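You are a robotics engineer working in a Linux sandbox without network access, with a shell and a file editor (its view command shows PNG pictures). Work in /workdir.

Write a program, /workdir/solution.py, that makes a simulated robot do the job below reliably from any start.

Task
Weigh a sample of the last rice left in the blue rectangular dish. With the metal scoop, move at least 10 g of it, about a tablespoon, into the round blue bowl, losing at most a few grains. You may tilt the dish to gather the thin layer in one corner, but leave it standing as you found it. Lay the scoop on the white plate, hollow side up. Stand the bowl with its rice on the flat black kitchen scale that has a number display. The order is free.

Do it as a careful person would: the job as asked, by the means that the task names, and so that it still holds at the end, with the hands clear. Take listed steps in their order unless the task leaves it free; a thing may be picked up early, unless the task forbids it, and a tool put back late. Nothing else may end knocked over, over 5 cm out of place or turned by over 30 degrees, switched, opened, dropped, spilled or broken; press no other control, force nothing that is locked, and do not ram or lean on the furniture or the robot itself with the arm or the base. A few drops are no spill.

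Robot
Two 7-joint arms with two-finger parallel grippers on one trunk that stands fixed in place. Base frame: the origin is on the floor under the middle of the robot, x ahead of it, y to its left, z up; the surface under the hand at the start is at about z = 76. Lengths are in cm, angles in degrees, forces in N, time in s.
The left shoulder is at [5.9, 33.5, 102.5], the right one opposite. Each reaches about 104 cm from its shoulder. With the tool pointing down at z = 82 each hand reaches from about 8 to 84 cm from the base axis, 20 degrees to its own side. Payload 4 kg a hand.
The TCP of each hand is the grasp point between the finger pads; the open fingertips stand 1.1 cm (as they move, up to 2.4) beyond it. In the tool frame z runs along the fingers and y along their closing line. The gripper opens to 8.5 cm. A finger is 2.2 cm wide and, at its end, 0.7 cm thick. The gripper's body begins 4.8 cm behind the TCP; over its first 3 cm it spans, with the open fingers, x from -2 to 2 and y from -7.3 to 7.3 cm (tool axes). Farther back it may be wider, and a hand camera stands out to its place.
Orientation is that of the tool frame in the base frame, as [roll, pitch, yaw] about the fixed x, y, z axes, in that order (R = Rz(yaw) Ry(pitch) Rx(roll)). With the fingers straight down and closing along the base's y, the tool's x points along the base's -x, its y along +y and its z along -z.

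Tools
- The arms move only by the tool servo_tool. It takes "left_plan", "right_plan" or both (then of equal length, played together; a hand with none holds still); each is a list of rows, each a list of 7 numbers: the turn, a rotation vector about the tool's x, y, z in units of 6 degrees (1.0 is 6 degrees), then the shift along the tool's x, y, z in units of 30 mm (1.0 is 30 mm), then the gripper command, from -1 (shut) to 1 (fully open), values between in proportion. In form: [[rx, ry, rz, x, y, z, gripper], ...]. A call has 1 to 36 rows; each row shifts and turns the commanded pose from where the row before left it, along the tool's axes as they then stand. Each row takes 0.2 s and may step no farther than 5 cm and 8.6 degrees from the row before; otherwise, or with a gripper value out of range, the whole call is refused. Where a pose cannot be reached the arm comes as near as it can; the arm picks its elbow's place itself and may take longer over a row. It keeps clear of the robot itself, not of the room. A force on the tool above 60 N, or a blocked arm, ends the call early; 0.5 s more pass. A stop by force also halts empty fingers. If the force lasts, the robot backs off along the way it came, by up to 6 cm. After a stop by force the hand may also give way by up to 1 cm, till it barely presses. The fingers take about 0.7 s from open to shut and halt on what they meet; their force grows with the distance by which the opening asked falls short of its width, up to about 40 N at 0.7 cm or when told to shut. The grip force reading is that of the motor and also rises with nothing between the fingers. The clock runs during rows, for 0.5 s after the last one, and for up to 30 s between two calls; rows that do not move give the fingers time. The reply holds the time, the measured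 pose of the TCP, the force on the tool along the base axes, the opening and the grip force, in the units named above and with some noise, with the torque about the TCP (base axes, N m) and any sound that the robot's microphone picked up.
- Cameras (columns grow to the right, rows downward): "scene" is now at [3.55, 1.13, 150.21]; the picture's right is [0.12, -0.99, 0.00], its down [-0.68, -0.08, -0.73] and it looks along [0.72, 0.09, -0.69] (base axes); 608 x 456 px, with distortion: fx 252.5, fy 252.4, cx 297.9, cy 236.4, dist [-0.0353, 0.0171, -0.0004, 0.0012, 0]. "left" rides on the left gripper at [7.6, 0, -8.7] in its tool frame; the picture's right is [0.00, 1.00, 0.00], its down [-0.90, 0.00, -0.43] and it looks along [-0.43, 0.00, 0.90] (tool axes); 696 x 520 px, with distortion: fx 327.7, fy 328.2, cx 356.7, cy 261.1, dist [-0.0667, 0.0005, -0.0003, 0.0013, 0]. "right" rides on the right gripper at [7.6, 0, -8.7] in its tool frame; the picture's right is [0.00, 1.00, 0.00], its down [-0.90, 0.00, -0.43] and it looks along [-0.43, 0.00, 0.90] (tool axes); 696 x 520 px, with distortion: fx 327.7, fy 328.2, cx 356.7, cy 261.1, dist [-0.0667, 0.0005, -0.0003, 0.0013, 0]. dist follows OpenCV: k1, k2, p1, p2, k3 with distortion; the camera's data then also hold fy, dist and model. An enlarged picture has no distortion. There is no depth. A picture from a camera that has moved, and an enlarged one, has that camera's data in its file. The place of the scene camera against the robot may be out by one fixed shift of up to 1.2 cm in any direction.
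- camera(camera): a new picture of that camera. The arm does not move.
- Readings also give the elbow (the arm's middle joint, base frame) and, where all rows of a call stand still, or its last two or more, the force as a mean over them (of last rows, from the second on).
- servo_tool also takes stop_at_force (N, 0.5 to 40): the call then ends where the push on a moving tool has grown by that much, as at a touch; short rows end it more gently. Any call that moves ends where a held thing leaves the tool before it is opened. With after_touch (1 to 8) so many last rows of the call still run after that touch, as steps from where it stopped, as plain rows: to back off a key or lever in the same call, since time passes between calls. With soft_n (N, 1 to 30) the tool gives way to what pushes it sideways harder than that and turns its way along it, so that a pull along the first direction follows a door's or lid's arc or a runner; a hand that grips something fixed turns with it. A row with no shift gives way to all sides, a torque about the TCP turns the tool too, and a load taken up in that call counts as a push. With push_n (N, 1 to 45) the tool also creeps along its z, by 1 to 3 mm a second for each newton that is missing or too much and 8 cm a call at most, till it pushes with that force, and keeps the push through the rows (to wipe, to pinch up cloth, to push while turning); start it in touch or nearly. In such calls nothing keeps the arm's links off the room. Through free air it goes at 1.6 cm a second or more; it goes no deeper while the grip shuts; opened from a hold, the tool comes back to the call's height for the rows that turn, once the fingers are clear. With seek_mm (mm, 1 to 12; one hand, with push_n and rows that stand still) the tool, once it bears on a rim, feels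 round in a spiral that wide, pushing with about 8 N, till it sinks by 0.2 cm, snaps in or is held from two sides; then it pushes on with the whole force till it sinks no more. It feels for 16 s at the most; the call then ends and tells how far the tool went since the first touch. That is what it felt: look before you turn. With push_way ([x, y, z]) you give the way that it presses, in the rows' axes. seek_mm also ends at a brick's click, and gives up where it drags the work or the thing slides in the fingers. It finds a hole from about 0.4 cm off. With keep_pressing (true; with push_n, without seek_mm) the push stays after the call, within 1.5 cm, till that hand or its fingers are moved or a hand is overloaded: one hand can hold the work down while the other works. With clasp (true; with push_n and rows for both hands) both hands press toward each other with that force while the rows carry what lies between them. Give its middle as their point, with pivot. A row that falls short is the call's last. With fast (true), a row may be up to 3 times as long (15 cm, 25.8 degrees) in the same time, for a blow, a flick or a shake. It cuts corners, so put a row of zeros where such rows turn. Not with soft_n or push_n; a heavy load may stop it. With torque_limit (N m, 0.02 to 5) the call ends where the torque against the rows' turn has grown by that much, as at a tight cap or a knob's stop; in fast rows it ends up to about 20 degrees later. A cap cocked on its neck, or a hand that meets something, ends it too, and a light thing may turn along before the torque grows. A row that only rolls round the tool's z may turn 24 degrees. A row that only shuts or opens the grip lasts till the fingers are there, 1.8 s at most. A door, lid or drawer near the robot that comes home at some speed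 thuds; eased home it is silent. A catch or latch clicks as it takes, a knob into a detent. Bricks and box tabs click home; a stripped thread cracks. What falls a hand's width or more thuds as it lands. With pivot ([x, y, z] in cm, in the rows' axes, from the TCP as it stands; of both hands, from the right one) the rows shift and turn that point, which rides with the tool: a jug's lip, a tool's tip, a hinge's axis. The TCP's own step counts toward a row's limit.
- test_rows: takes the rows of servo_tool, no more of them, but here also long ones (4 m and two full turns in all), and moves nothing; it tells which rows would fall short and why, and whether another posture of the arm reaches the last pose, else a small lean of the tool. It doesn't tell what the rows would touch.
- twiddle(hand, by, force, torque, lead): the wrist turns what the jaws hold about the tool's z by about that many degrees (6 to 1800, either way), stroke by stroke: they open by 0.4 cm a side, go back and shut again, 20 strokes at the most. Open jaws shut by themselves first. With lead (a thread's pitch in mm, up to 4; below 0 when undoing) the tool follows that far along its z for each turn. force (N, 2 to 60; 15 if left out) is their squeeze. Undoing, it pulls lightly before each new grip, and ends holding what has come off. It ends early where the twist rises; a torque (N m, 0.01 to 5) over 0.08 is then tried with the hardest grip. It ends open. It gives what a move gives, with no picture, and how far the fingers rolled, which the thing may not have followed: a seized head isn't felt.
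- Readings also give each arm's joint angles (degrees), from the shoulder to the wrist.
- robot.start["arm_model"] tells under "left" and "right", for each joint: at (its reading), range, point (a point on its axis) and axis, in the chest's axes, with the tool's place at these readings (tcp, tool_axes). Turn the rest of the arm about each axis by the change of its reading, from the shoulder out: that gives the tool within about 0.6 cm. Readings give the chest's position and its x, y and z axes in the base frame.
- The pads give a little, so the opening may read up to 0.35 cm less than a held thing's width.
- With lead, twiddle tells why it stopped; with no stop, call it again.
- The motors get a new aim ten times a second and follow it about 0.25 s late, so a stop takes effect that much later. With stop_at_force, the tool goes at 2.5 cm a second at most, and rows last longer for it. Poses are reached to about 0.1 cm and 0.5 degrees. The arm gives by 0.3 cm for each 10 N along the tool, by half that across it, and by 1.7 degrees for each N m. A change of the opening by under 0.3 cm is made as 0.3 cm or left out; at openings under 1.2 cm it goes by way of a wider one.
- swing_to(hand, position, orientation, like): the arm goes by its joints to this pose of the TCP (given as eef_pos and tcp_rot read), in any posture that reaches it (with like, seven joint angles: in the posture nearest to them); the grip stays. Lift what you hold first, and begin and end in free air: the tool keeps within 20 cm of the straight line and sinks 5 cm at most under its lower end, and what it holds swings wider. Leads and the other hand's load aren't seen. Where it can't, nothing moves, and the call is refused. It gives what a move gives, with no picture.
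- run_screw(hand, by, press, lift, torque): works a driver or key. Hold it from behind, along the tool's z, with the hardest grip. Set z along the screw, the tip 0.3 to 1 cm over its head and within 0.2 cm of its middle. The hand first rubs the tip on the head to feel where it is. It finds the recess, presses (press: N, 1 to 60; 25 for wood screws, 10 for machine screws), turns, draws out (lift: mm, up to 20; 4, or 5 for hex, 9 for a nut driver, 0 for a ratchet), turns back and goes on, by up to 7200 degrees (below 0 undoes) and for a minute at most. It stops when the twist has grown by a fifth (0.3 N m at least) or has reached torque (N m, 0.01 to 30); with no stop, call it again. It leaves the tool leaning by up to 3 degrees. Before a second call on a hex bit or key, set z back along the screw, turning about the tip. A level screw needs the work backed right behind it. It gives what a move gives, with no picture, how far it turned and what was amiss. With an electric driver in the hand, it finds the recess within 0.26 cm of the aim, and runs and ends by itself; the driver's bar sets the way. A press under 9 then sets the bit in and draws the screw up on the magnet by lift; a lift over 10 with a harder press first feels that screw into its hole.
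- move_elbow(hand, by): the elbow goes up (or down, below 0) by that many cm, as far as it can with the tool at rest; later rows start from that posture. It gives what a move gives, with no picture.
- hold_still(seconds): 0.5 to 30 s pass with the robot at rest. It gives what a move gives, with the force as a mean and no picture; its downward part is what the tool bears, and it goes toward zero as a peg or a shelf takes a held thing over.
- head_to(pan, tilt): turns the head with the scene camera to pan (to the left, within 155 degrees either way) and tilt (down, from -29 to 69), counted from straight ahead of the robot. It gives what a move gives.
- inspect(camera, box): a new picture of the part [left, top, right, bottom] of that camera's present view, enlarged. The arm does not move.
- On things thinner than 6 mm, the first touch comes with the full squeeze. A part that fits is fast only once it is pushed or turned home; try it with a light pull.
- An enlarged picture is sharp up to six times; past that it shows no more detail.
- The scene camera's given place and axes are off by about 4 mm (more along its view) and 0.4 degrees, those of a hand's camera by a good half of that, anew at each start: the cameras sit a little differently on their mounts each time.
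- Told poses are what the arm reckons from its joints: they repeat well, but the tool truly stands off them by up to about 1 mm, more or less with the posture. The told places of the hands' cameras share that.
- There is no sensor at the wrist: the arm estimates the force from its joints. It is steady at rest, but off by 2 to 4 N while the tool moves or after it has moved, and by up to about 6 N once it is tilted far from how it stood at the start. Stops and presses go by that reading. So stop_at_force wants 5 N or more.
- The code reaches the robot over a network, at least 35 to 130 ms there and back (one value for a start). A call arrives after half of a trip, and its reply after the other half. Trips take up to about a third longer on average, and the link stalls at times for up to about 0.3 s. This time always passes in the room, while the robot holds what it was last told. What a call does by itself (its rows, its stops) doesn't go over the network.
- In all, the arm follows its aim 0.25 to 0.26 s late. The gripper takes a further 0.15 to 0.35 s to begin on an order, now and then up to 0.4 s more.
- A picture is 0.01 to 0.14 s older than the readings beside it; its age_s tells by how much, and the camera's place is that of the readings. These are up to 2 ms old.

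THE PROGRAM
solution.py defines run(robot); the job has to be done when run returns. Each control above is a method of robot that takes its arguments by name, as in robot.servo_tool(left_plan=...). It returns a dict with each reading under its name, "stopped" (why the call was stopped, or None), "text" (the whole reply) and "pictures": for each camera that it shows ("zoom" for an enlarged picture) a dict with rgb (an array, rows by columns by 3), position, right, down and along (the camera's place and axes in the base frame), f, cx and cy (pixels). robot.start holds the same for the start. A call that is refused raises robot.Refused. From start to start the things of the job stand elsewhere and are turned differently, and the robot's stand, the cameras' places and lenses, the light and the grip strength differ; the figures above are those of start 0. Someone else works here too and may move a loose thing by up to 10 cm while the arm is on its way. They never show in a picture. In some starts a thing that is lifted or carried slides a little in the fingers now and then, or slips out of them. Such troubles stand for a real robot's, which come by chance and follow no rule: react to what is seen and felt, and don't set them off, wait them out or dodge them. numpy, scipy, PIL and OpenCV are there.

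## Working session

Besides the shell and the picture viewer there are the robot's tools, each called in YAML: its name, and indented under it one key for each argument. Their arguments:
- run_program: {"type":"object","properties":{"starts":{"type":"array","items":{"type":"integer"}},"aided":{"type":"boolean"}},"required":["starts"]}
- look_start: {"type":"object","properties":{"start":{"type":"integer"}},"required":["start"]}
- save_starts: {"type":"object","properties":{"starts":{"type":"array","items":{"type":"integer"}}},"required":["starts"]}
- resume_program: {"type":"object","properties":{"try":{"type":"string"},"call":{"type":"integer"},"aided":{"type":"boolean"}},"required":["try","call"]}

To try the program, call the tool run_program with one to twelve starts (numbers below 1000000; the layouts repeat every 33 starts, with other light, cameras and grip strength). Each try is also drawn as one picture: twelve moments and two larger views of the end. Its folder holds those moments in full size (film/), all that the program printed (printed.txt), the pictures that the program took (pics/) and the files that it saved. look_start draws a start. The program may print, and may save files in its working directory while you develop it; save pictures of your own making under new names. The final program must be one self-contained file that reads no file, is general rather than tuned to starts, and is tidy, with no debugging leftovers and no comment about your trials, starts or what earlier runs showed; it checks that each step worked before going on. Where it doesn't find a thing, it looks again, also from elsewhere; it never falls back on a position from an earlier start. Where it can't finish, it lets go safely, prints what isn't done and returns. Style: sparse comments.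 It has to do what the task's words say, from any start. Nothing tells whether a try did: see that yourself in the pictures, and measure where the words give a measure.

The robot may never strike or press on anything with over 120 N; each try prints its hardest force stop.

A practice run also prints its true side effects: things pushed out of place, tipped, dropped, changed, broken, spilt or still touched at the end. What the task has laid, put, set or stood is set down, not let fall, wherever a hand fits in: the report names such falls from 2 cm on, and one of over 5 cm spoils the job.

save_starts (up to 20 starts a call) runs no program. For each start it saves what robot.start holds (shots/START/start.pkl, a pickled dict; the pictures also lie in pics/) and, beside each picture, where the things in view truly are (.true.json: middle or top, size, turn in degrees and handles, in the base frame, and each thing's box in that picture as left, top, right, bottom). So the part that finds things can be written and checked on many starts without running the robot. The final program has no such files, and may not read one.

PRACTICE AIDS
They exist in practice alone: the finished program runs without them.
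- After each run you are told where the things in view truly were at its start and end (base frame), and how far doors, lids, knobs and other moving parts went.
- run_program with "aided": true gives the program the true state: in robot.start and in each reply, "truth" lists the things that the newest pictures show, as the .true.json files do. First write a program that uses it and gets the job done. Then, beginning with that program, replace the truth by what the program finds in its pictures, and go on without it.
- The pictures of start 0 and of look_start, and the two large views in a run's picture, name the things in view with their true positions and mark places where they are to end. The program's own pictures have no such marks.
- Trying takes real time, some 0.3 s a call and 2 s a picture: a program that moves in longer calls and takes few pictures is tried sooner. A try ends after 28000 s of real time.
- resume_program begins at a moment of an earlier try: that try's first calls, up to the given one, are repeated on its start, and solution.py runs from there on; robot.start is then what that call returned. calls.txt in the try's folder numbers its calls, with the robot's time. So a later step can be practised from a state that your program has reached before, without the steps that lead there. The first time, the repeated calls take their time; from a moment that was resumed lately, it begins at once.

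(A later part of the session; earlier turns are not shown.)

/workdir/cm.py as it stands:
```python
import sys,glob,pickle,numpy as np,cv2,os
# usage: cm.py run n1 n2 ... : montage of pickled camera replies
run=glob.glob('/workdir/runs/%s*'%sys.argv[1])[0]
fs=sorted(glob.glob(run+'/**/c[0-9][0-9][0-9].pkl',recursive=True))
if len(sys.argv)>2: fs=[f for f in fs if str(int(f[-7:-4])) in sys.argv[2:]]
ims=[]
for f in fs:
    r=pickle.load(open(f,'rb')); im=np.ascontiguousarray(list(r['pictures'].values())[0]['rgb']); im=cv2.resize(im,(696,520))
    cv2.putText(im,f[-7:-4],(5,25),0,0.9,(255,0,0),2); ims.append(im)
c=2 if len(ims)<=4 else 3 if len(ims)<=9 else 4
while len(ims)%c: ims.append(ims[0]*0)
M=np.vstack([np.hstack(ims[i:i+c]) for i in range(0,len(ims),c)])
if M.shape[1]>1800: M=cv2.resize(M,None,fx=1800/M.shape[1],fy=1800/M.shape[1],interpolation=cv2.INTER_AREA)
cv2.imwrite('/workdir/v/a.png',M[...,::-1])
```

```bash
cd /workdir && cut -c1-210 runs/014_start5/printed.txt | head -230
```

```text
#1 t=1.8 survey left rows=5 [60.75, 32.62, 111.56] F [0.3, 0.1, 1.0] op 8.51 0.1 [-8, 33, -18, 49, 9, 96, 170] 
#1 t=1.8 survey right rows=5 [59.98, -23.61, 111.58] F [-0.3, 1.2, -0.1] op 8.51 0.0 [-11, 37, -49, 50, 27, 97, 154] 
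#2 survey {'camera': 'left'}
#3 survey {'camera': 'right'}
    find dish 0.95 seen 1.00 [58.95  6.91] 91 ('err', array([-0.05, -0.09]), 90.0, 0)
    spot dish True [58.95  6.91]
    find scale 0.95 seen 1.00 [ 64.88 -40.93] -1 ('err', array([0.08, 0.07]), -90.0, 0)
    spot scale True [ 64.88 -40.93]
    find bowl 0.99 seen 1.00 [ 61.89 -22.3 ] 0 ('err', array([ 0.09, -0.1 ]), -175.0, 0)
    spot bowl True [ 61.89 -22.3 ]
    find scoop 0.92 seen 1.00 [64.02 28.37] -157 ('err', array([ 0.22, -0.93]), 25.0, 0)
    spot scoop True [65.91 29.67]
    find plate 0.79 seen 1.00 [59.99 55.89] 0 ('err', array([-0.21, -0.11]), 50.0, 0)
    spot plate True [59.99 55.89]
    find sandwich press handle 0.86 seen 1.00 [66.15 -6.91] -0 
    spot sandwich press handle True [66.15 -6.91]
#4 t=6.2 close_on_scoop left rows=8 [67.72, 30.24, 83.77] F [-0.1, -0.9, 2.4] op 4.93 0.2 [-2, 53, -11, 62, 9, 65, 148] 
#4 t=6.2 close_on_scoop right rows=8 [44.12, -52.05, 104.0] F [-0.2, -0.6, 0.0] op 8.51 0.0 [-53, 21, -38, 86, 13, 76, 144] 
#5 close_on_scoop {'camera': 'left'}
    find scoop 0.83 seen 0.76 [63.63 29.26] -155 ('err', array([-0.17, -0.04]), 25.0, 0)
    spot scoop True [65.48 30.61]
#6 t=9.3  left rows=4 [67.42, 31.1, 78.71] F [-1.0, -0.9, 1.3] op 4.93 0.1 [-3, 56, -10, 65, 10, 58, 147] 
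#7 t=11.1 close_on_scoop/set_fingers left rows=1 [67.38, 31.1, 78.7] F [-1.1, -0.4, 2.2] op 1.71 40.1 [-3, 56, -10, 65, 10, 58, 147] 
#8 t=12.5  left rows=4 [67.42, 31.06, 87.71] F [0.2, -0.5, -0.8] op 1.71 40.0 [-3, 50, -12, 60, 10, 69, 147] 
#9 look_past_scoop {'camera': 'left'}
    held 0.64 [-0.97 -0.52  0.17] [36.1 -2.8  2.6] lip [54.76 24.1  86.29] ('err', array([0.5 , 0.85, 0.6 ]), array([0.46, 1.1 , 0.16]), [63.9, 29.1, 87.0])
    grain 4.1
#10 t=15.0  left rows=2 [59.91, 31.06, 87.78] F [-0.3, 0.3, -0.7] op 1.71 39.5 [-5, 40, -13, 80, 10, 59, 145] 
#11 t=19.5  left rows=18 [58.02, 37.11, 87.74] F [-1.3, -2.6, -0.4] op 1.71 39.5 [0, 43, 14, 75, -15, 71, 58] 
#12 look_past_scoop {'camera': 'left'}
    held 0.66 [ 0.04  0.06 -0.02] [ 0.1 -0.6  0.1] lip [69.49 28.32 86.16] ('err', array([-0.77,  0.23,  0.67]), array([-1.13,  0.02,  0.13]), [61.1, 34.6, 87.0])
    grain 3.8
#13 t=23.0  left rows=4 [58.01, 37.2, 80.84] F [0.1, 1.0, 0.6] op 1.71 39.6 [-1, 48, 12, 79, -16, 61, 60] 
#14 t=24.5  left rows=5 [57.99, 37.15, 78.95] F [0.0, -0.4, 1.6] op 1.71 39.5 [-1, 49, 13, 80, -18, 59, 61] 
#15 t=25.9 put_scoop_down/set_fingers left rows=1 [57.98, 37.16, 78.84] F [-2.2, 0.6, 0.5] op 4.87 0.1 [-1, 50, 12, 80, -18, 59, 61] 
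#16 t=27.6  left rows=5 [57.97, 37.21, 90.89] F [0.1, 1.0, 1.8] op 4.87 0.0 [-1, 41, 13, 73, -15, 75, 57] 
#17 put_scoop_down {'camera': 'left'}
    held 0.87 [1.19 0.2  0.19] [-4.2  0.8 -0.4] lip [69.29 26.48 76.03] ('err', array([ 0.23, -0.33,  0.06]), array([ 0.3 , -0.26,  0.17]), [61.0, 34.5, 78.1])
#18 t=32.2 close_on_scoop left rows=12 [56.99, 37.4, 83.57] F [-3.5, -1.1, -2.3] op 4.87 0.2 [-59, 52, -40, 118, -83, 19, 158] 
#18 t=32.2 close_on_scoop right rows=12 [43.93, -52.11, 104.1] F [1.1, 0.4, 1.1] op 8.51 0.1 [-54, 20, -38, 86, 13, 76, 144] 
#19 close_on_scoop {'camera': 'left'}
    find scoop 0.83 seen 0.81 [61.16 34.29] -41 ('err', array([ 0.16, -0.21]), 139.0, 0)
    spot scoop True [59.17 35.43]
#20 t=35.4  left rows=4 [57.15, 37.7, 78.55] F [-3.3, -0.4, -1.0] op 4.87 0.1 [-59, 61, -39, 117, -95, 17, 175] 
#21 t=37.2 close_on_scoop/set_fingers left rows=1 [57.14, 37.7, 78.55] F [-3.5, -0.1, -1.0] op 1.96 39.3 [-59, 61, -39, 117, -95, 17, 175] 
#22 look_past_scoop {'camera': 'left'}
    held 0.89 [-0.14  0.03  0.3 ] [-0.4  1.   1.3] lip [69.42 27.03 76.02] ('err', array([ 0.06, -0.13,  0.16]), array([ 0.15, -0.06,  0.31]), [61.1, 34.6, 78.1])
    grain 0.0
#23 t=39.5  left rows=5 [57.42, 37.78, 91.61] F [-1.1, -0.3, -3.8] op 1.96 39.8 [-56, 38, -35, 115, -67, 30, 132] 
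#24 t=42.5  left rows=8 [58.21, 20.79, 97.46] F [-1.0, -1.3, -2.4] op 1.96 40.1 [-17, 32, -22, 86, -19, 57, 104] 
#25 look_past_scoop {'camera': 'left'}
    held 0.83 [-0.08 -0.02 -0.21] [ 0.2 -1.4  0.2] lip [58.57  6.92 88.67] ('err', array([-0.07, -0.11,  0.06]), array([-0.03, -0.03,  0.09]), [58.5, 16.4, 95.0])
    grain 0.4
    find dish 0.74 seen 0.51 [59.11  6.77] 90 ('err', array([ 0.11, -0.23]), 90.0, 0)
    spot dish True [59.09  6.76]
#26 t=44.2  left rows=3 [58.43, 19.92, 91.79] F [-1.6, 1.2, 0.1] op 1.96 39.1 [2, 33, -11, 86, -1, 53, 87] 
#27 t=49.9  left rows=22 [58.43, 14.14, 86.01] F [-1.1, -1.1, -2.0] op 1.96 39.5 [-25, 51, -38, 94, -23, 36, 115] 
#28 t=51.8  left rows=6 [58.5, 14.83, 93.44] F [-0.2, -0.8, -4.3] op 1.96 40.1 [-26, 43, -39, 91, -23, 46, 109] 
#29 look_past_scoop {'camera': 'left'}
    held 0.80 [ 0.02 -0.09  0.21] [-0.2  0.3  0.4] lip [58.64 -0.85 88.58] ('err', array([-0.1 , -0.17,  0.23]), array([-0.11, -0.13,  0.3 ]), [58.7, 10.0, 92.2])
    grain 9.0
    find bowl 0.53 seen 0.37 [ 61.94 -22.49] 0 ('err', array([ 0.14, -0.29]), -175.0, 0)
    find bowl 0.63 seen 0.36 [ 59.47 -21.71] 0 ('err', array([-2.33,  0.49]), -175.0, 0)
    find bowl 0.59 seen 0.33 [ 58.9  -20.09] 0 ('err', array([-2.9 ,  2.11]), -175.0, 0)
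    spot bowl False 
#30 t=55.5  left rows=12 [58.9, -7.89, 93.26] F [-0.4, 0.6, -2.6] op 1.96 39.7 [3, 45, -32, 84, -24, 30, 90] 
#31 look_past_scoop {'camera': 'left'}
    held 0.83 [ 0.07  0.08 -0.03] [ 0.4  0.1 -0.6] lip [ 59.76 -23.62  88.37] ('err', array([-0.02, -0.26,  0.12]), array([ 0.01, -0.22,  0.29]), [59.3, -12.7, 92.1])
    grain 8.7
    find bowl 0.39 seen 0.24 [ 64.12 -11.41] 0 ('err', array([ 2.32, 10.79]), -175.0, 0)
    find bowl 0.38 seen 0.24 [ 63.8  -11.43] -0 ('err', array([ 2.  , 10.77]), -175.0, 0)
    find bowl 0.34 seen 0.26 [ 62.89 -11.14] -0 ('err', array([ 1.09, 11.06]), -175.0, 0)
    spot bowl False 
#32 t=59.0  left rows=12 [57.75, 25.2, 96.51] F [-1.9, -2.2, -2.5] op 1.96 39.6 [-28, 35, -30, 86, -16, 58, 108] 
#33 t=61.0  right rows=6 [56.15, -29.27, 110.44] F [0.9, 0.3, -1.3] op 8.51 0.0 [-27, 24, -39, 72, 5, 78, 103] 
#34 view_from_above {'camera': 'right'}
    find bowl 1.00 seen 1.00 [ 61.81 -22.07] 0 ('err', array([0.01, 0.13]), -175.0, 0)
    spot bowl True [ 61.86 -22.14]
#35 t=63.7  right rows=6 [44.04, -51.92, 103.94] F [-0.1, -0.2, -0.4] op 8.51 0.0 [-54, 21, -39, 86, 13, 76, 143] 
#36 t=67.7  left rows=17 [58.98, -7.71, 93.38] F [-1.1, -1.6, -2.1] op 1.93 39.3 [3, 45, -32, 85, -24, 30, 89] 
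#37 look_past_scoop {'camera': 'left'}
    held 0.84 [-0.14  0.01 -0.12] [-0.4 -1.  -0. ] lip [ 60.04 -23.38  88.66] ('err', array([ 0.02, -0.05,  0.1 ]), array([-0.02,  0.  ,  0.15]), [59.4, -12.6, 92.2])
    grain 9.1
    find bowl 0.37 seen 0.23 [ 64.15 -10.69] 0 ('err', array([ 2.35, 11.51]), -175.0, 0)
    find bowl 0.36 seen 0.22 [ 63.62 -10.27] 0 ('err', array([ 1.82, 11.93]), -175.0, 0)
    find bowl 0.34 seen 0.25 [ 62.96 -10.98] -0 ('err', array([ 1.16, 11.22]), -175.0, 0)
    spot bowl False 
#38 t=71.2  left rows=12 [57.86, 25.01, 96.58] F [-0.5, -0.3, -2.2] op 1.93 39.4 [-26, 34, -28, 87, -17, 58, 108] 
#39 t=73.7  right rows=6 [56.03, -29.26, 110.42] F [0.8, 0.3, -0.9] op 8.51 0.1 [-28, 24, -40, 72, 5, 77, 103] 
#40 view_from_above {'camera': 'right'}
    find bowl 1.00 seen 1.00 [ 61.78 -22.05] 0 ('err', array([-0.02,  0.15]), -175.0, 0)
    spot bowl True [ 61.84 -22.1 ]
#41 t=76.5  right rows=6 [44.12, -51.92, 103.95] F [-0.8, 0.8, 0.0] op 8.51 0.0 [-54, 21, -39, 87, 13, 76, 143] 
#42 t=80.4  left rows=17 [58.88, -7.8, 93.48] F [-3.0, 0.3, -1.5] op 1.93 39.3 [4, 44, -32, 85, -23, 30, 87] 
#43 look_past_scoop {'camera': 'left'}
    held 0.83 [ 0.02 -0.01 -0.08] [ 0.6 -0.3 -0. ] lip [ 60.06 -23.37  88.54] ('err', array([-0.06, -0.1 ,  0.11]), array([-0.06, -0.06,  0.03]), [59.4, -12.6, 92.2])
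    grain 9.1
    find bowl 0.37 seen 0.25 [ 64.07 -11.4 ] 0 ('err', array([ 2.27, 10.8 ]), -175.0, 0)
    find bowl 0.35 seen 0.23 [ 63.67 -11.13] -0 ('err', array([ 1.87, 11.07]), -175.0, 0)
    find bowl 0.35 seen 0.26 [ 62.93 -10.87] -0 ('err', array([ 1.13, 11.33]), -175.0, 0)
    spot bowl False 
#44 t=84.2  left rows=12 [58.0, 25.0, 96.6] F [-1.8, -0.8, -1.3] op 1.93 39.3 [-25, 34, -28, 86, -16, 59, 107] 
#45 t=86.7  right rows=6 [56.06, -29.36, 110.56] F [-0.6, 0.2, -0.3] op 8.51 0.0 [-28, 23, -40, 72, 5, 77, 103] 
#46 view_from_above {'camera': 'right'}
    find bowl 1.00 seen 1.00 [ 61.88 -22.12] 0 ('err', array([0.08, 0.08]), -175.0, 0)
    spot bowl True [ 61.84 -22.09]
#47 t=89.5  right rows=6 [44.16, -51.96, 104.02] F [-0.2, -0.4, -0.9] op 8.51 0.0 [-52, 21, -37, 86, 13, 77, 144] 
#48 t=93.5  left rows=17 [58.86, -7.7, 93.51] F [-1.5, -1.3, -0.5] op 1.93 39.7 [5, 44, -30, 84, -24, 31, 87] 
#49 look_past_scoop {'camera': 'left'}
    held 0.82 [0.12 0.09 0.08] [ 1.8  0.9 -0.7] lip [ 59.85 -23.34  88.29] ('err', array([-0.01, -0.24,  0.08]), array([ 0.1 , -0.12,  0.13]), [59.3, -12.5, 92.2])
    grain 8.7
    find bowl 0.35 seen 0.26 [ 64.06 -11.59] 0 ('err', array([ 2.26, 10.61]), -175.0, 0)
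    find bowl 0.36 seen 0.25 [ 63.64 -11.46] -0 ('err', array([ 1.84, 10.74]), -175.0, 0)
    find bowl 0.42 seen 0.43 [ 62.82 -33.39] 0 ('err', array([  1.02, -11.19]), -175.0, 0)
    spot bowl False 
#50 t=97.2  left rows=12 [57.93, 25.14, 96.67] F [-1.4, 1.1, -3.9] op 1.93 39.5 [-26, 35, -28, 85, -17, 60, 106] 
#51 t=99.1  right rows=6 [56.25, -29.26, 110.53] F [0.9, 0.8, 0.7] op 8.51 0.0 [-27, 24, -38, 72, 4, 78, 103] 
#52 view_from_above {'camera': 'right'}
    find bowl 1.00 seen 1.00 [ 61.88 -22.09] 0 ('err', array([0.08, 0.11]), -175.0, 0)
    spot bowl True [ 61.9 -22.1]
#53 t=101.1  right rows=6 [43.81, -52.06, 103.88] F [0.3, 1.0, 0.3] op 8.51 0.1 [-54, 20, -38, 87, 12, 76, 144] 
#54 t=105.1  left rows=17 [58.7, -7.61, 93.54] F [-2.6, -0.2, -3.0] op 1.93 39.8 [3, 44, -31, 84, -25, 32, 87] 
#55 look_past_scoop {'camera': 'left'}
    held 0.84 [-0.   -0.03  0.09] [-0.8  0.4  0.2] lip [ 59.83 -23.32  88.63] ('err', array([ 0.01, -0.28,  0.2 ]), array([ 0.06, -0.15,  0.28]), [59.2, -12.4, 92.3])
    grain 8.6
    find bowl 0.35 seen 0.25 [ 64.2  -10.56] 0 ('err', array([ 2.4 , 11.64]), -175.0, 0)
    find bowl 0.36 seen 0.25 [ 63.66 -10.67] -0 ('err', array([ 1.86, 11.53]), -175.0, 0)
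    find bowl 0.33 seen 0.25 [ 62.9 -10.4] -0 ('err', array([ 1.1, 11.8]), -175.0, 0)
    spot bowl False 
#56 t=108.7  left rows=12 [57.92, 25.16, 96.54] F [-0.5, -1.3, -3.8] op 1.93 39.6 [-27, 36, -30, 85, -16, 59, 107] 
#57 t=111.3  right rows=6 [56.16, -29.34, 110.47] F [0.1, 0.0, -0.5] op 8.51 0.1 [-28, 23, -39, 72, 4, 77, 104] 
#58 view_from_above {'camera': 'right'}
    find bowl 1.00 seen 1.00 [ 61.81 -22.08] 0 ('err', array([0.01, 0.12]), -175.0, 0)
    spot bowl True [ 61.85 -22.09]
#59 t=114.1  right rows=6 [44.07, -51.91, 104.14] F [-0.4, 0.6, 0.5] op 8.51 0.0 [-53, 20, -38, 86, 13, 76, 143] 
Setback: the scoop could not be brought over the bowl.
#60 t=114.8 regroup/set_fingers left rows=1 [57.95, 25.12, 96.55] F [-1.8, 1.2, -2.1] op 1.93 39.7 [-27, 35, -29, 85, -16, 59, 107] 
#61 t=115.6  left rows=1 [57.95, 25.11, 100.0] F [-0.2, -0.2, -1.4] op 1.93 39.2 [-27, 33, -30, 82, -16, 64, 105] 
#62 t=119.5  left rows=17 [58.86, -7.59, 93.23] F [-3.9, -0.3, -4.3] op 1.93 40.2 [3, 45, -32, 84, -24, 31, 87] 
#63 look_past_scoop {'camera': 'left'}
    held 0.85 [ 0.01 -0.04 -0.04] [-0.4 -0.2  0.3] lip [ 60.   -23.28  88.3 ] ('err', array([-0.07, -0.23,  0.13]), array([ 0.05, -0.2 ,  0.19]), [59.4, -12.4, 92.0])
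    grain 9.1
    find bowl 0.37 seen 0.27 [ 64.03 -11.88] 0 ('err', array([ 2.23, 10.32]), -175.0, 0)
    find bowl 0.36 seen 0.27 [ 63.73 -11.39] 0 ('err', array([ 1.93, 10.81]), -175.0, 0)
    find bowl 0.33 seen 0.27 [ 62.92 -10.91] -0 ('err', array([ 1.12, 11.29]), -175.0, 0)
    spot bowl False 
#64 t=123.1  left rows=12 [57.67, 25.08, 96.63] F [-1.3, -0.7, -1.5] op 1.93 39.3 [-28, 35, -31, 87, -16, 58, 107] 
#65 t=125.6  right rows=6 [56.16, -29.33, 110.49] F [0.5, -0.1, -0.6] op 8.51 0.1 [-28, 23, -39, 72, 4, 77, 103] 
#66 view_from_above {'camera': 'right'}
    find bowl 1.00 seen 1.00 [ 61.82 -22.08] 0 ('err', array([0.02, 0.12]), -175.0, 0)
    spot bowl True [ 61.85 -22.09]
#67 t=128.4  right rows=6 [44.06, -51.93, 104.06] F [-0.3, 0.0, 1.2] op 8.51 0.1 [-52, 20, -37, 86, 12, 77, 144] 
#68 t=132.6  left rows=17 [58.72, -7.57, 93.48] F [-0.9, 0.1, 0.0] op 1.93 39.7 [3, 45, -33, 84, -23, 31, 87] 
#69 look_past_scoop {'camera': 'left'}
    held 0.84 [-0.    0.02  0.04] [ 0.8  0.3 -0.2] lip [ 59.7  -23.26  88.48] ('err', array([-0.06, -0.23,  0.2 ]), array([ 0.04, -0.21,  0.31]), [59.2, -12.4, 92.2])
    grain 9.0
    find bowl 0.36 seen 0.26 [ 64.05 -11.67] 0 ('err', array([ 2.25, 10.53]), -175.0, 0)
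    find bowl 0.39 seen 0.26 [ 63.65 -11.44] -0 ('err', array([ 1.85, 10.76]), -175.0, 0)
    find bowl 0.32 seen 0.24 [62.98 -9.87] -0 ('err', array([ 1.18, 12.33]), -175.0, 0)
    spot bowl False 
#70 t=136.1  left rows=12 [57.84, 25.06, 96.42] F [-1.3, 0.3, -3.2] op 1.93 39.5 [-27, 36, -30, 86, -17, 59, 107] 
#71 t=138.6  right rows=6 [56.18, -29.36, 110.43] F [1.4, -0.6, -1.3] op 8.51 0.0 [-28, 24, -40, 72, 5, 77, 103] 
#72 view_from_above {'camera': 'right'}
    find bowl 1.00 seen 1.00 [ 61.83 -22.09] 0 ('err', array([0.03, 0.11]), -175.0, 0)
    spot bowl True [ 61.86 -22.09]
#73 t=141.4  right rows=6 [44.12, -51.88, 104.0] F [0.0, 0.3, 1.0] op 8.51 0.1 [-53, 20, -37, 86, 12, 76, 144] 
#74 t=145.4  left rows=17 [58.74, -7.65, 93.19] F [-3.1, 1.7, -3.3] op 1.93 39.7 [3, 45, -32, 84, -24, 32, 87] 
#75 look_past_scoop {'camera': 'left'}
    held 0.85 [ 0.01  0.   -0.03] [-0.1 -0.2  0. ] lip [ 59.73 -23.38  88.25] ('err', array([-0.01, -0.22,  0.19]), array([ 0.08, -0.19,  0.25]), [59.2, -12.5, 91.9])
    grain 9.1
    find bowl 0.42 seen 0.15 [ 62.13 -22.55] 0 ('err', array([ 0.33, -0.35]), -175.0, 0)
    find bowl 0.42 seen 0.15 [ 61.86 -22.16] 0 ('err', array([0.06, 0.04]), -175.0, 0)
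    find bowl 0.36 seen 0.18 [ 61.14 -21.39] 0 ('err', array([-0.66,  0.81]), -175.0, 0)
    spot bowl False 
#76 t=149.6  left rows=12 [57.82, 25.17, 96.51] F [-0.4, 1.1, -2.3] op 1.93 39.7 [-28, 35, -30, 86, -16, 59, 106] 
#77 t=152.2  right rows=6 [56.05, -29.31, 110.58] F [0.7, -0.8, -0.7] op 8.51 0.2 [-27, 23, -38, 73, 4, 77, 104] 
#78 view_from_above {'camera': 'right'}
    find bowl 1.00 seen 1.00 [ 61.79 -22.08] 0 ('err', array([-0.01,  0.12]), -175.0, 0)
    spot bowl True [ 61.83 -22.1 ]
#79 t=155.0  right rows=6 [44.13, -51.94, 104.03] F [-0.1, 0.3, 0.4] op 8.51 0.0 [-53, 20, -38, 86, 13, 77, 144] 
#80 t=159.7  left rows=17 [58.65, -7.54, 93.23] F [-0.6, -1.0, -1.7] op 1.93 39.7 [3, 45, -32, 84, -23, 31, 87] 
#81 look_past_scoop {'camera': 'left'}
    held 0.83 [ 0.01 -0.02 -0.04] [ 0.  -0.2  0.3] lip [ 59.64 -23.24  88.16] ('err', array([-0.04, -0.2 ,  0.15]), array([ 0.03, -0.18,  0.15]), [59.1, -12.4, 91.9])
    grain 9.3
    find bowl 0.44 seen 0.16 [ 62.15 -22.62] 0 ('err', array([ 0.35, -0.42]), -175.0, 0)
    find bowl 0.44 seen 0.16 [ 61.77 -22.23] 0 ('err', array([-0.03, -0.03]), -175.0, 0)
    find bowl 0.44 seen 0.16 [ 61.01 -21.8 ] -0 ('err', array([-0.79,  0.4 ]), -175.0, 0)
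    spot bowl False 
#82 t=163.2  left rows=12 [57.78, 25.08, 96.36] F [-1.6, -0.8, -0.8] op 1.93 39.6 [-28, 36, -31, 86, -15, 59, 106] 
#83 t=165.1  right rows=6 [56.2, -29.18, 110.55] F [-0.2, -0.5, -0.1] op 8.51 0.0 [-27, 23, -39, 72, 4, 77, 104] 
#84 view_from_above {'camera': 'right'}
    find bowl 1.00 seen 1.00 [ 61.74 -22.07] 0 ('err', array([-0.06,  0.13]), -175.0, 0)
    spot bowl True [ 61.78 -22.11]
#85 t=167.1  right rows=6 [43.94, -52.12, 104.14] F [1.3, -0.3, 0.8] op 8.51 0.1 [-52, 20, -36, 86, 12, 76, 145] 
#86 t=171.1  left rows=17 [58.8, -7.6, 93.49] F [0.1, 2.0, -1.8] op 1.93 39.3 [3, 45, -33, 84, -23, 32, 86] 
#87 look_past_scoop {'camera': 'left'}
    held 0.84 [-0.01 -0.    0.02] [-0.   0.3  0. ] lip [ 59.84 -23.33  88.46] ('err', array([-0.05, -0.29,  0.15]), array([ 0.01, -0.17,  0.24]), [59.3, -12.4, 92.2])
    grain 9.1
    find bowl 0.36 seen 0.25 [ 64.1  -10.51] 0 ('err', array([ 2.3 , 11.69]), -175.0, 0)
    find bowl 0.36 seen 0.26 [ 63.67 -11.54] -0 ('err', array([ 1.87, 10.66]), -175.0, 0)
    find bowl 0.34 seen 0.25 [ 62.94 -10.27] -0 ('err', array([ 1.14, 11.93]), -175.0, 0)
    spot bowl False 
#88 t=174.7  left rows=12 [57.86, 25.15, 96.53] F [-0.7, -1.0, -2.7] op 1.93 39.9 [-27, 35, -29, 85, -16, 59, 107] 
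#89 t=177.2  right rows=6 [56.12, -29.37, 110.6] F [2.0, -0.6, -1.3] op 8.51 0.0 [-27, 24, -39, 72, 4, 78, 103] 
#90 view_from_above {'camera': 'right'}
    find bowl 1.00 seen 1.00 [ 61.8  -22.08] 0 ('err', array([0.  , 0.12]), -175.0, 0)
    spot bowl True [ 61.82 -22.08]
#91 t=179.4  right rows=6 [43.99, -52.04, 103.92] F [-0.2, -0.5, 0.0] op 8.51 0.0 [-52, 20, -37, 86, 12, 76, 145] 
Setback: the scoop could not be brought over the bowl.
#92 t=180.2 regroup/set_fingers left rows=1 [57.86, 25.08, 96.48] F [-1.3, -0.1, -0.9] op 1.93 39.8 [-27, 35, -29, 85, -16, 59, 107] 
#93 t=180.9  left rows=1 [57.86, 25.13, 100.04] F [-1.9, 0.0, 0.0] op 1.93 39.8 [-27, 33, -29, 82, -16, 64, 104] 
#94 t=184.9  left rows=17 [58.7, -7.67, 93.36] F [-1.2, -0.2, -1.1] op 1.93 39.9 [3, 45, -33, 84, -23, 31, 86] 
#95 look_past_scoop {'camera': 'left'}
    held 0.84 [ 0.03  0.   -0.01] [ 0.5 -0.  -0. ] lip [ 59.79 -23.44  88.41] ('err', array([ 0.04, -0.28,  0.15]), array([-0.01, -0.25,  0.21]), [59.1, -12.5, 92.1])
    grain 9.3
    find bowl 0.40 seen 0.26 [ 64.17 -11.17] 0 ('err', array([ 2.37, 11.03]), -175.0, 0)
    find bowl 0.38 seen 0.26 [ 63.66 -11.29] -0 ('err', array([ 1.86, 10.91]), -175.0, 0)
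    find bowl 0.35 seen 0.28 [ 62.9  -10.66] -0 ('err', array([ 1.1 , 11.54]), -175.0, 0)
    spot bowl False 
#96 t=188.7  left rows=12 [58.05, 25.23, 96.45] F [-1.5, -0.3, -1.8] op 1.93 39.7 [-27, 36, -29, 85, -16, 60, 106] 
#97 t=190.4  right rows=6 [56.22, -29.24, 110.51] F [1.0, 0.7, -1.1] op 8.51 0.1 [-26, 23, -38, 72, 4, 77, 103] 
#98 view_from_above {'camera': 'right'}
    find bowl 1.00 seen 1.00 [ 61.8  -21.99] 0 ('err', array([-0.  ,  0.21]), -175.0, 0)
    spot bowl True [ 61.84 -22.05]
#99 t=193.5  right rows=6 [44.24, -51.9, 103.82] F [0.4, 0.6, 0.2] op 8.51 0.0 [-53, 20, -37, 87, 12, 76, 144] 
#100 t=197.5  left rows=17 [58.75, -7.57, 93.44] F [-1.7, 1.1, -3.6] op 1.93 39.8 [2, 45, -33, 84, -23, 32, 86] 
#101 look_past_scoop {'camera': 'left'}
    held 0.84 [0.01 0.01 0.01] [ 0.1  0.1 -0.1] lip [ 59.65 -23.36  88.5 ] ('err', array([ 0.02, -0.29,  0.12]), array([ 0.02, -0.25,  0.17]), [59.1, -12.4, 92.2])
    grain 9.4
    find bowl 0.42 seen 0.15 [ 62.09 -22.6 ] 0 ('err', array([ 0.29, -0.4 ]), -175.0, 0)
```

View /workdir/runs/014_start5/film.png

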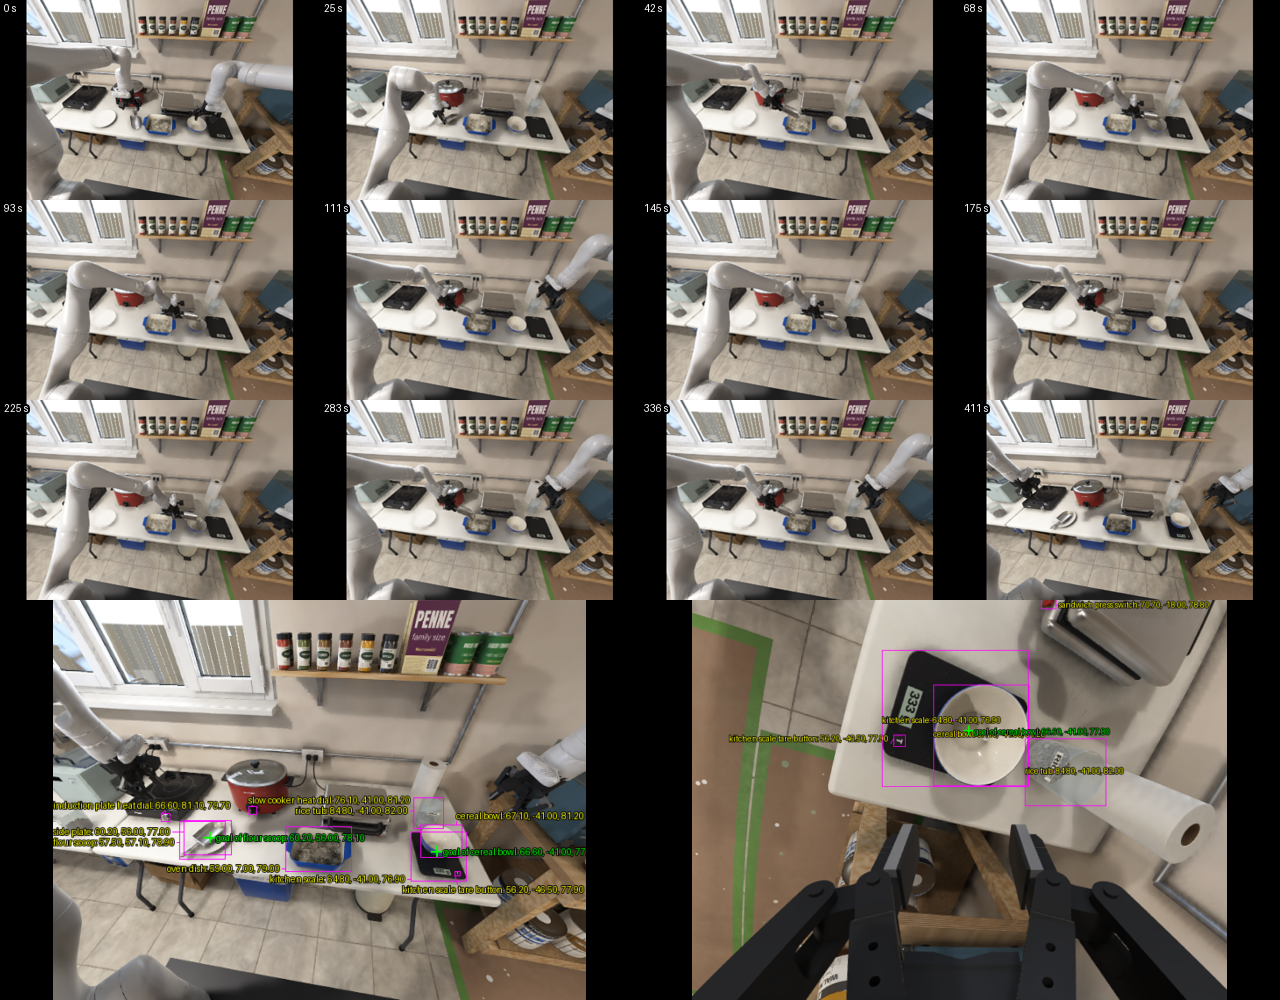

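```bash
cd /workdir && python3 cm.py 014 9 12 29 31 && tail -60 runs/014_start5/printed.txt | cut -c1-200 | head -32
```

```text
#182 t=367.5  left rows=17 [58.52, -7.52, 93.44] F [-0.9, 1.1, -0.8] op 1.93 39.5 [3, 46, -32, 81, -21, 36, 81] 
#183 look_past_scoop {'camera': 'left'}
    held 0.82 [-0.04 -0.04  0.13] [-2.9  0.8  0.4] lip [ 59.4  -23.13  88.09] ('err', array([-0.06, -0.25,  0.07]), array([ 0.04, -0.16,  0.18]), [59.0, -12.3, 92.1])
    grain 8.7
    find bowl 0.59 seen 0.27 [ 62.05 -22.89] 0 ('err', array([ 0.25, -0.69]), -175.0, 0)
    find bowl 0.59 seen 0.26 [ 61.65 -22.38] 0 ('err', array([-0.15, -0.18]), -175.0, 0)
    find bowl 0.57 seen 0.25 [ 61.1  -21.46] 0 ('err', array([-0.7 ,  0.74]), -175.0, 0)
    spot bowl False 
#184 t=371.8  left rows=12 [57.81, 25.09, 96.4] F [-2.0, 2.1, -2.0] op 1.93 39.6 [-28, 37, -32, 85, -14, 60, 104] 
#185 t=374.4  right rows=6 [55.94, -29.34, 110.49] F [0.5, 1.4, -1.0] op 8.51 0.0 [-27, 23, -37, 73, 3, 77, 104] 
#186 view_from_above {'camera': 'right'}
    find bowl 1.00 seen 1.00 [ 61.83 -22.1 ] 0 ('err', array([0.03, 0.1 ]), -175.0, 0)
    spot bowl True [ 61.84 -22.08]
#187 t=377.2  right rows=6 [44.16, -51.85, 104.08] F [0.5, -0.4, 0.1] op 8.51 0.0 [-50, 20, -34, 86, 11, 76, 144] 
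Setback: the scoop could not be brought over the bowl.
#188 t=377.9 regroup/set_fingers left rows=1 [57.81, 25.1, 96.4] F [-2.7, -2.4, -1.8] op 1.93 39.3 [-28, 37, -32, 85, -14, 60, 104] 
#189 t=378.7  left rows=1 [57.78, 25.07, 99.99] F [-1.2, -0.7, -1.2] op 1.93 39.9 [-28, 34, -32, 81, -15, 65, 102] 
Not done: moving 10 g of rice into the bowl.
#190 t=381.3  left rows=10 [52.77, 58.84, 89.44] F [-1.5, -0.3, -3.1] op 1.93 39.7 [-77, 44, -33, 108, -56, 32, 122] 
#191 look_past_scoop {'camera': 'left'}
    held 0.80 [ 0.02 -0.01  0.02] [ 0.9  0.1 -0.2] lip [67.97 52.95 86.74] ('err', array([ 0.17, -0.18,  0.2 ]), array([0.15, 0.02, 0.25]), [57.5, 57.3, 88.8])
    grain 9.5
    find plate 0.71 seen 0.38 [60.22 56.15] 0 ('err', array([0.02, 0.15]), 50.0, 0)
    spot plate True [60.17 56.16]
#192 t=384.0  left rows=4 [53.14, 59.19, 81.6] F [-1.4, 1.5, -2.3] op 1.93 38.9 [-78, 56, -35, 108, -60, 25, 134] 
#193 t=385.6  left rows=5 [53.1, 59.13, 79.63] F [-1.9, -0.2, 3.0] op 1.93 39.4 [-79, 60, -36, 107, -61, 24, 137] 
#194 t=386.7 put_scoop_down/set_fingers left rows=1 [53.06, 59.11, 79.5] F [-0.2, 0.3, -0.1] op 4.93 0.0 [-79, 59, -36, 107, -60, 24, 136] 
#195 t=389.0  left rows=5 [53.23, 59.06, 91.42] F [-1.1, -0.7, -0.3] op 4.93 0.1 [-76, 41, -32, 106, -55, 36, 117] 
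#196 put_scoop_down {'camera': 'left'}
    held 0.77 [ 0.31 -0.39 -1.59] [-23.9   0.3   0.6] lip [68.07 51.84 75.52] ('err', array([ 0.5 , -0.36, -1.6 ]), array([ 0.53, -0.23, -1.23]), [57.5, 57.1, 78.9])
#197 t=392.1  left rows=10 [50.62, 58.51, 110.9] F [-0.8, -1.0, 1.2] op 4.93 0.0 [-53, 21, -24, 72, -2, 76, 113] 
#198 view_from_above {'camera': 'left'}
```

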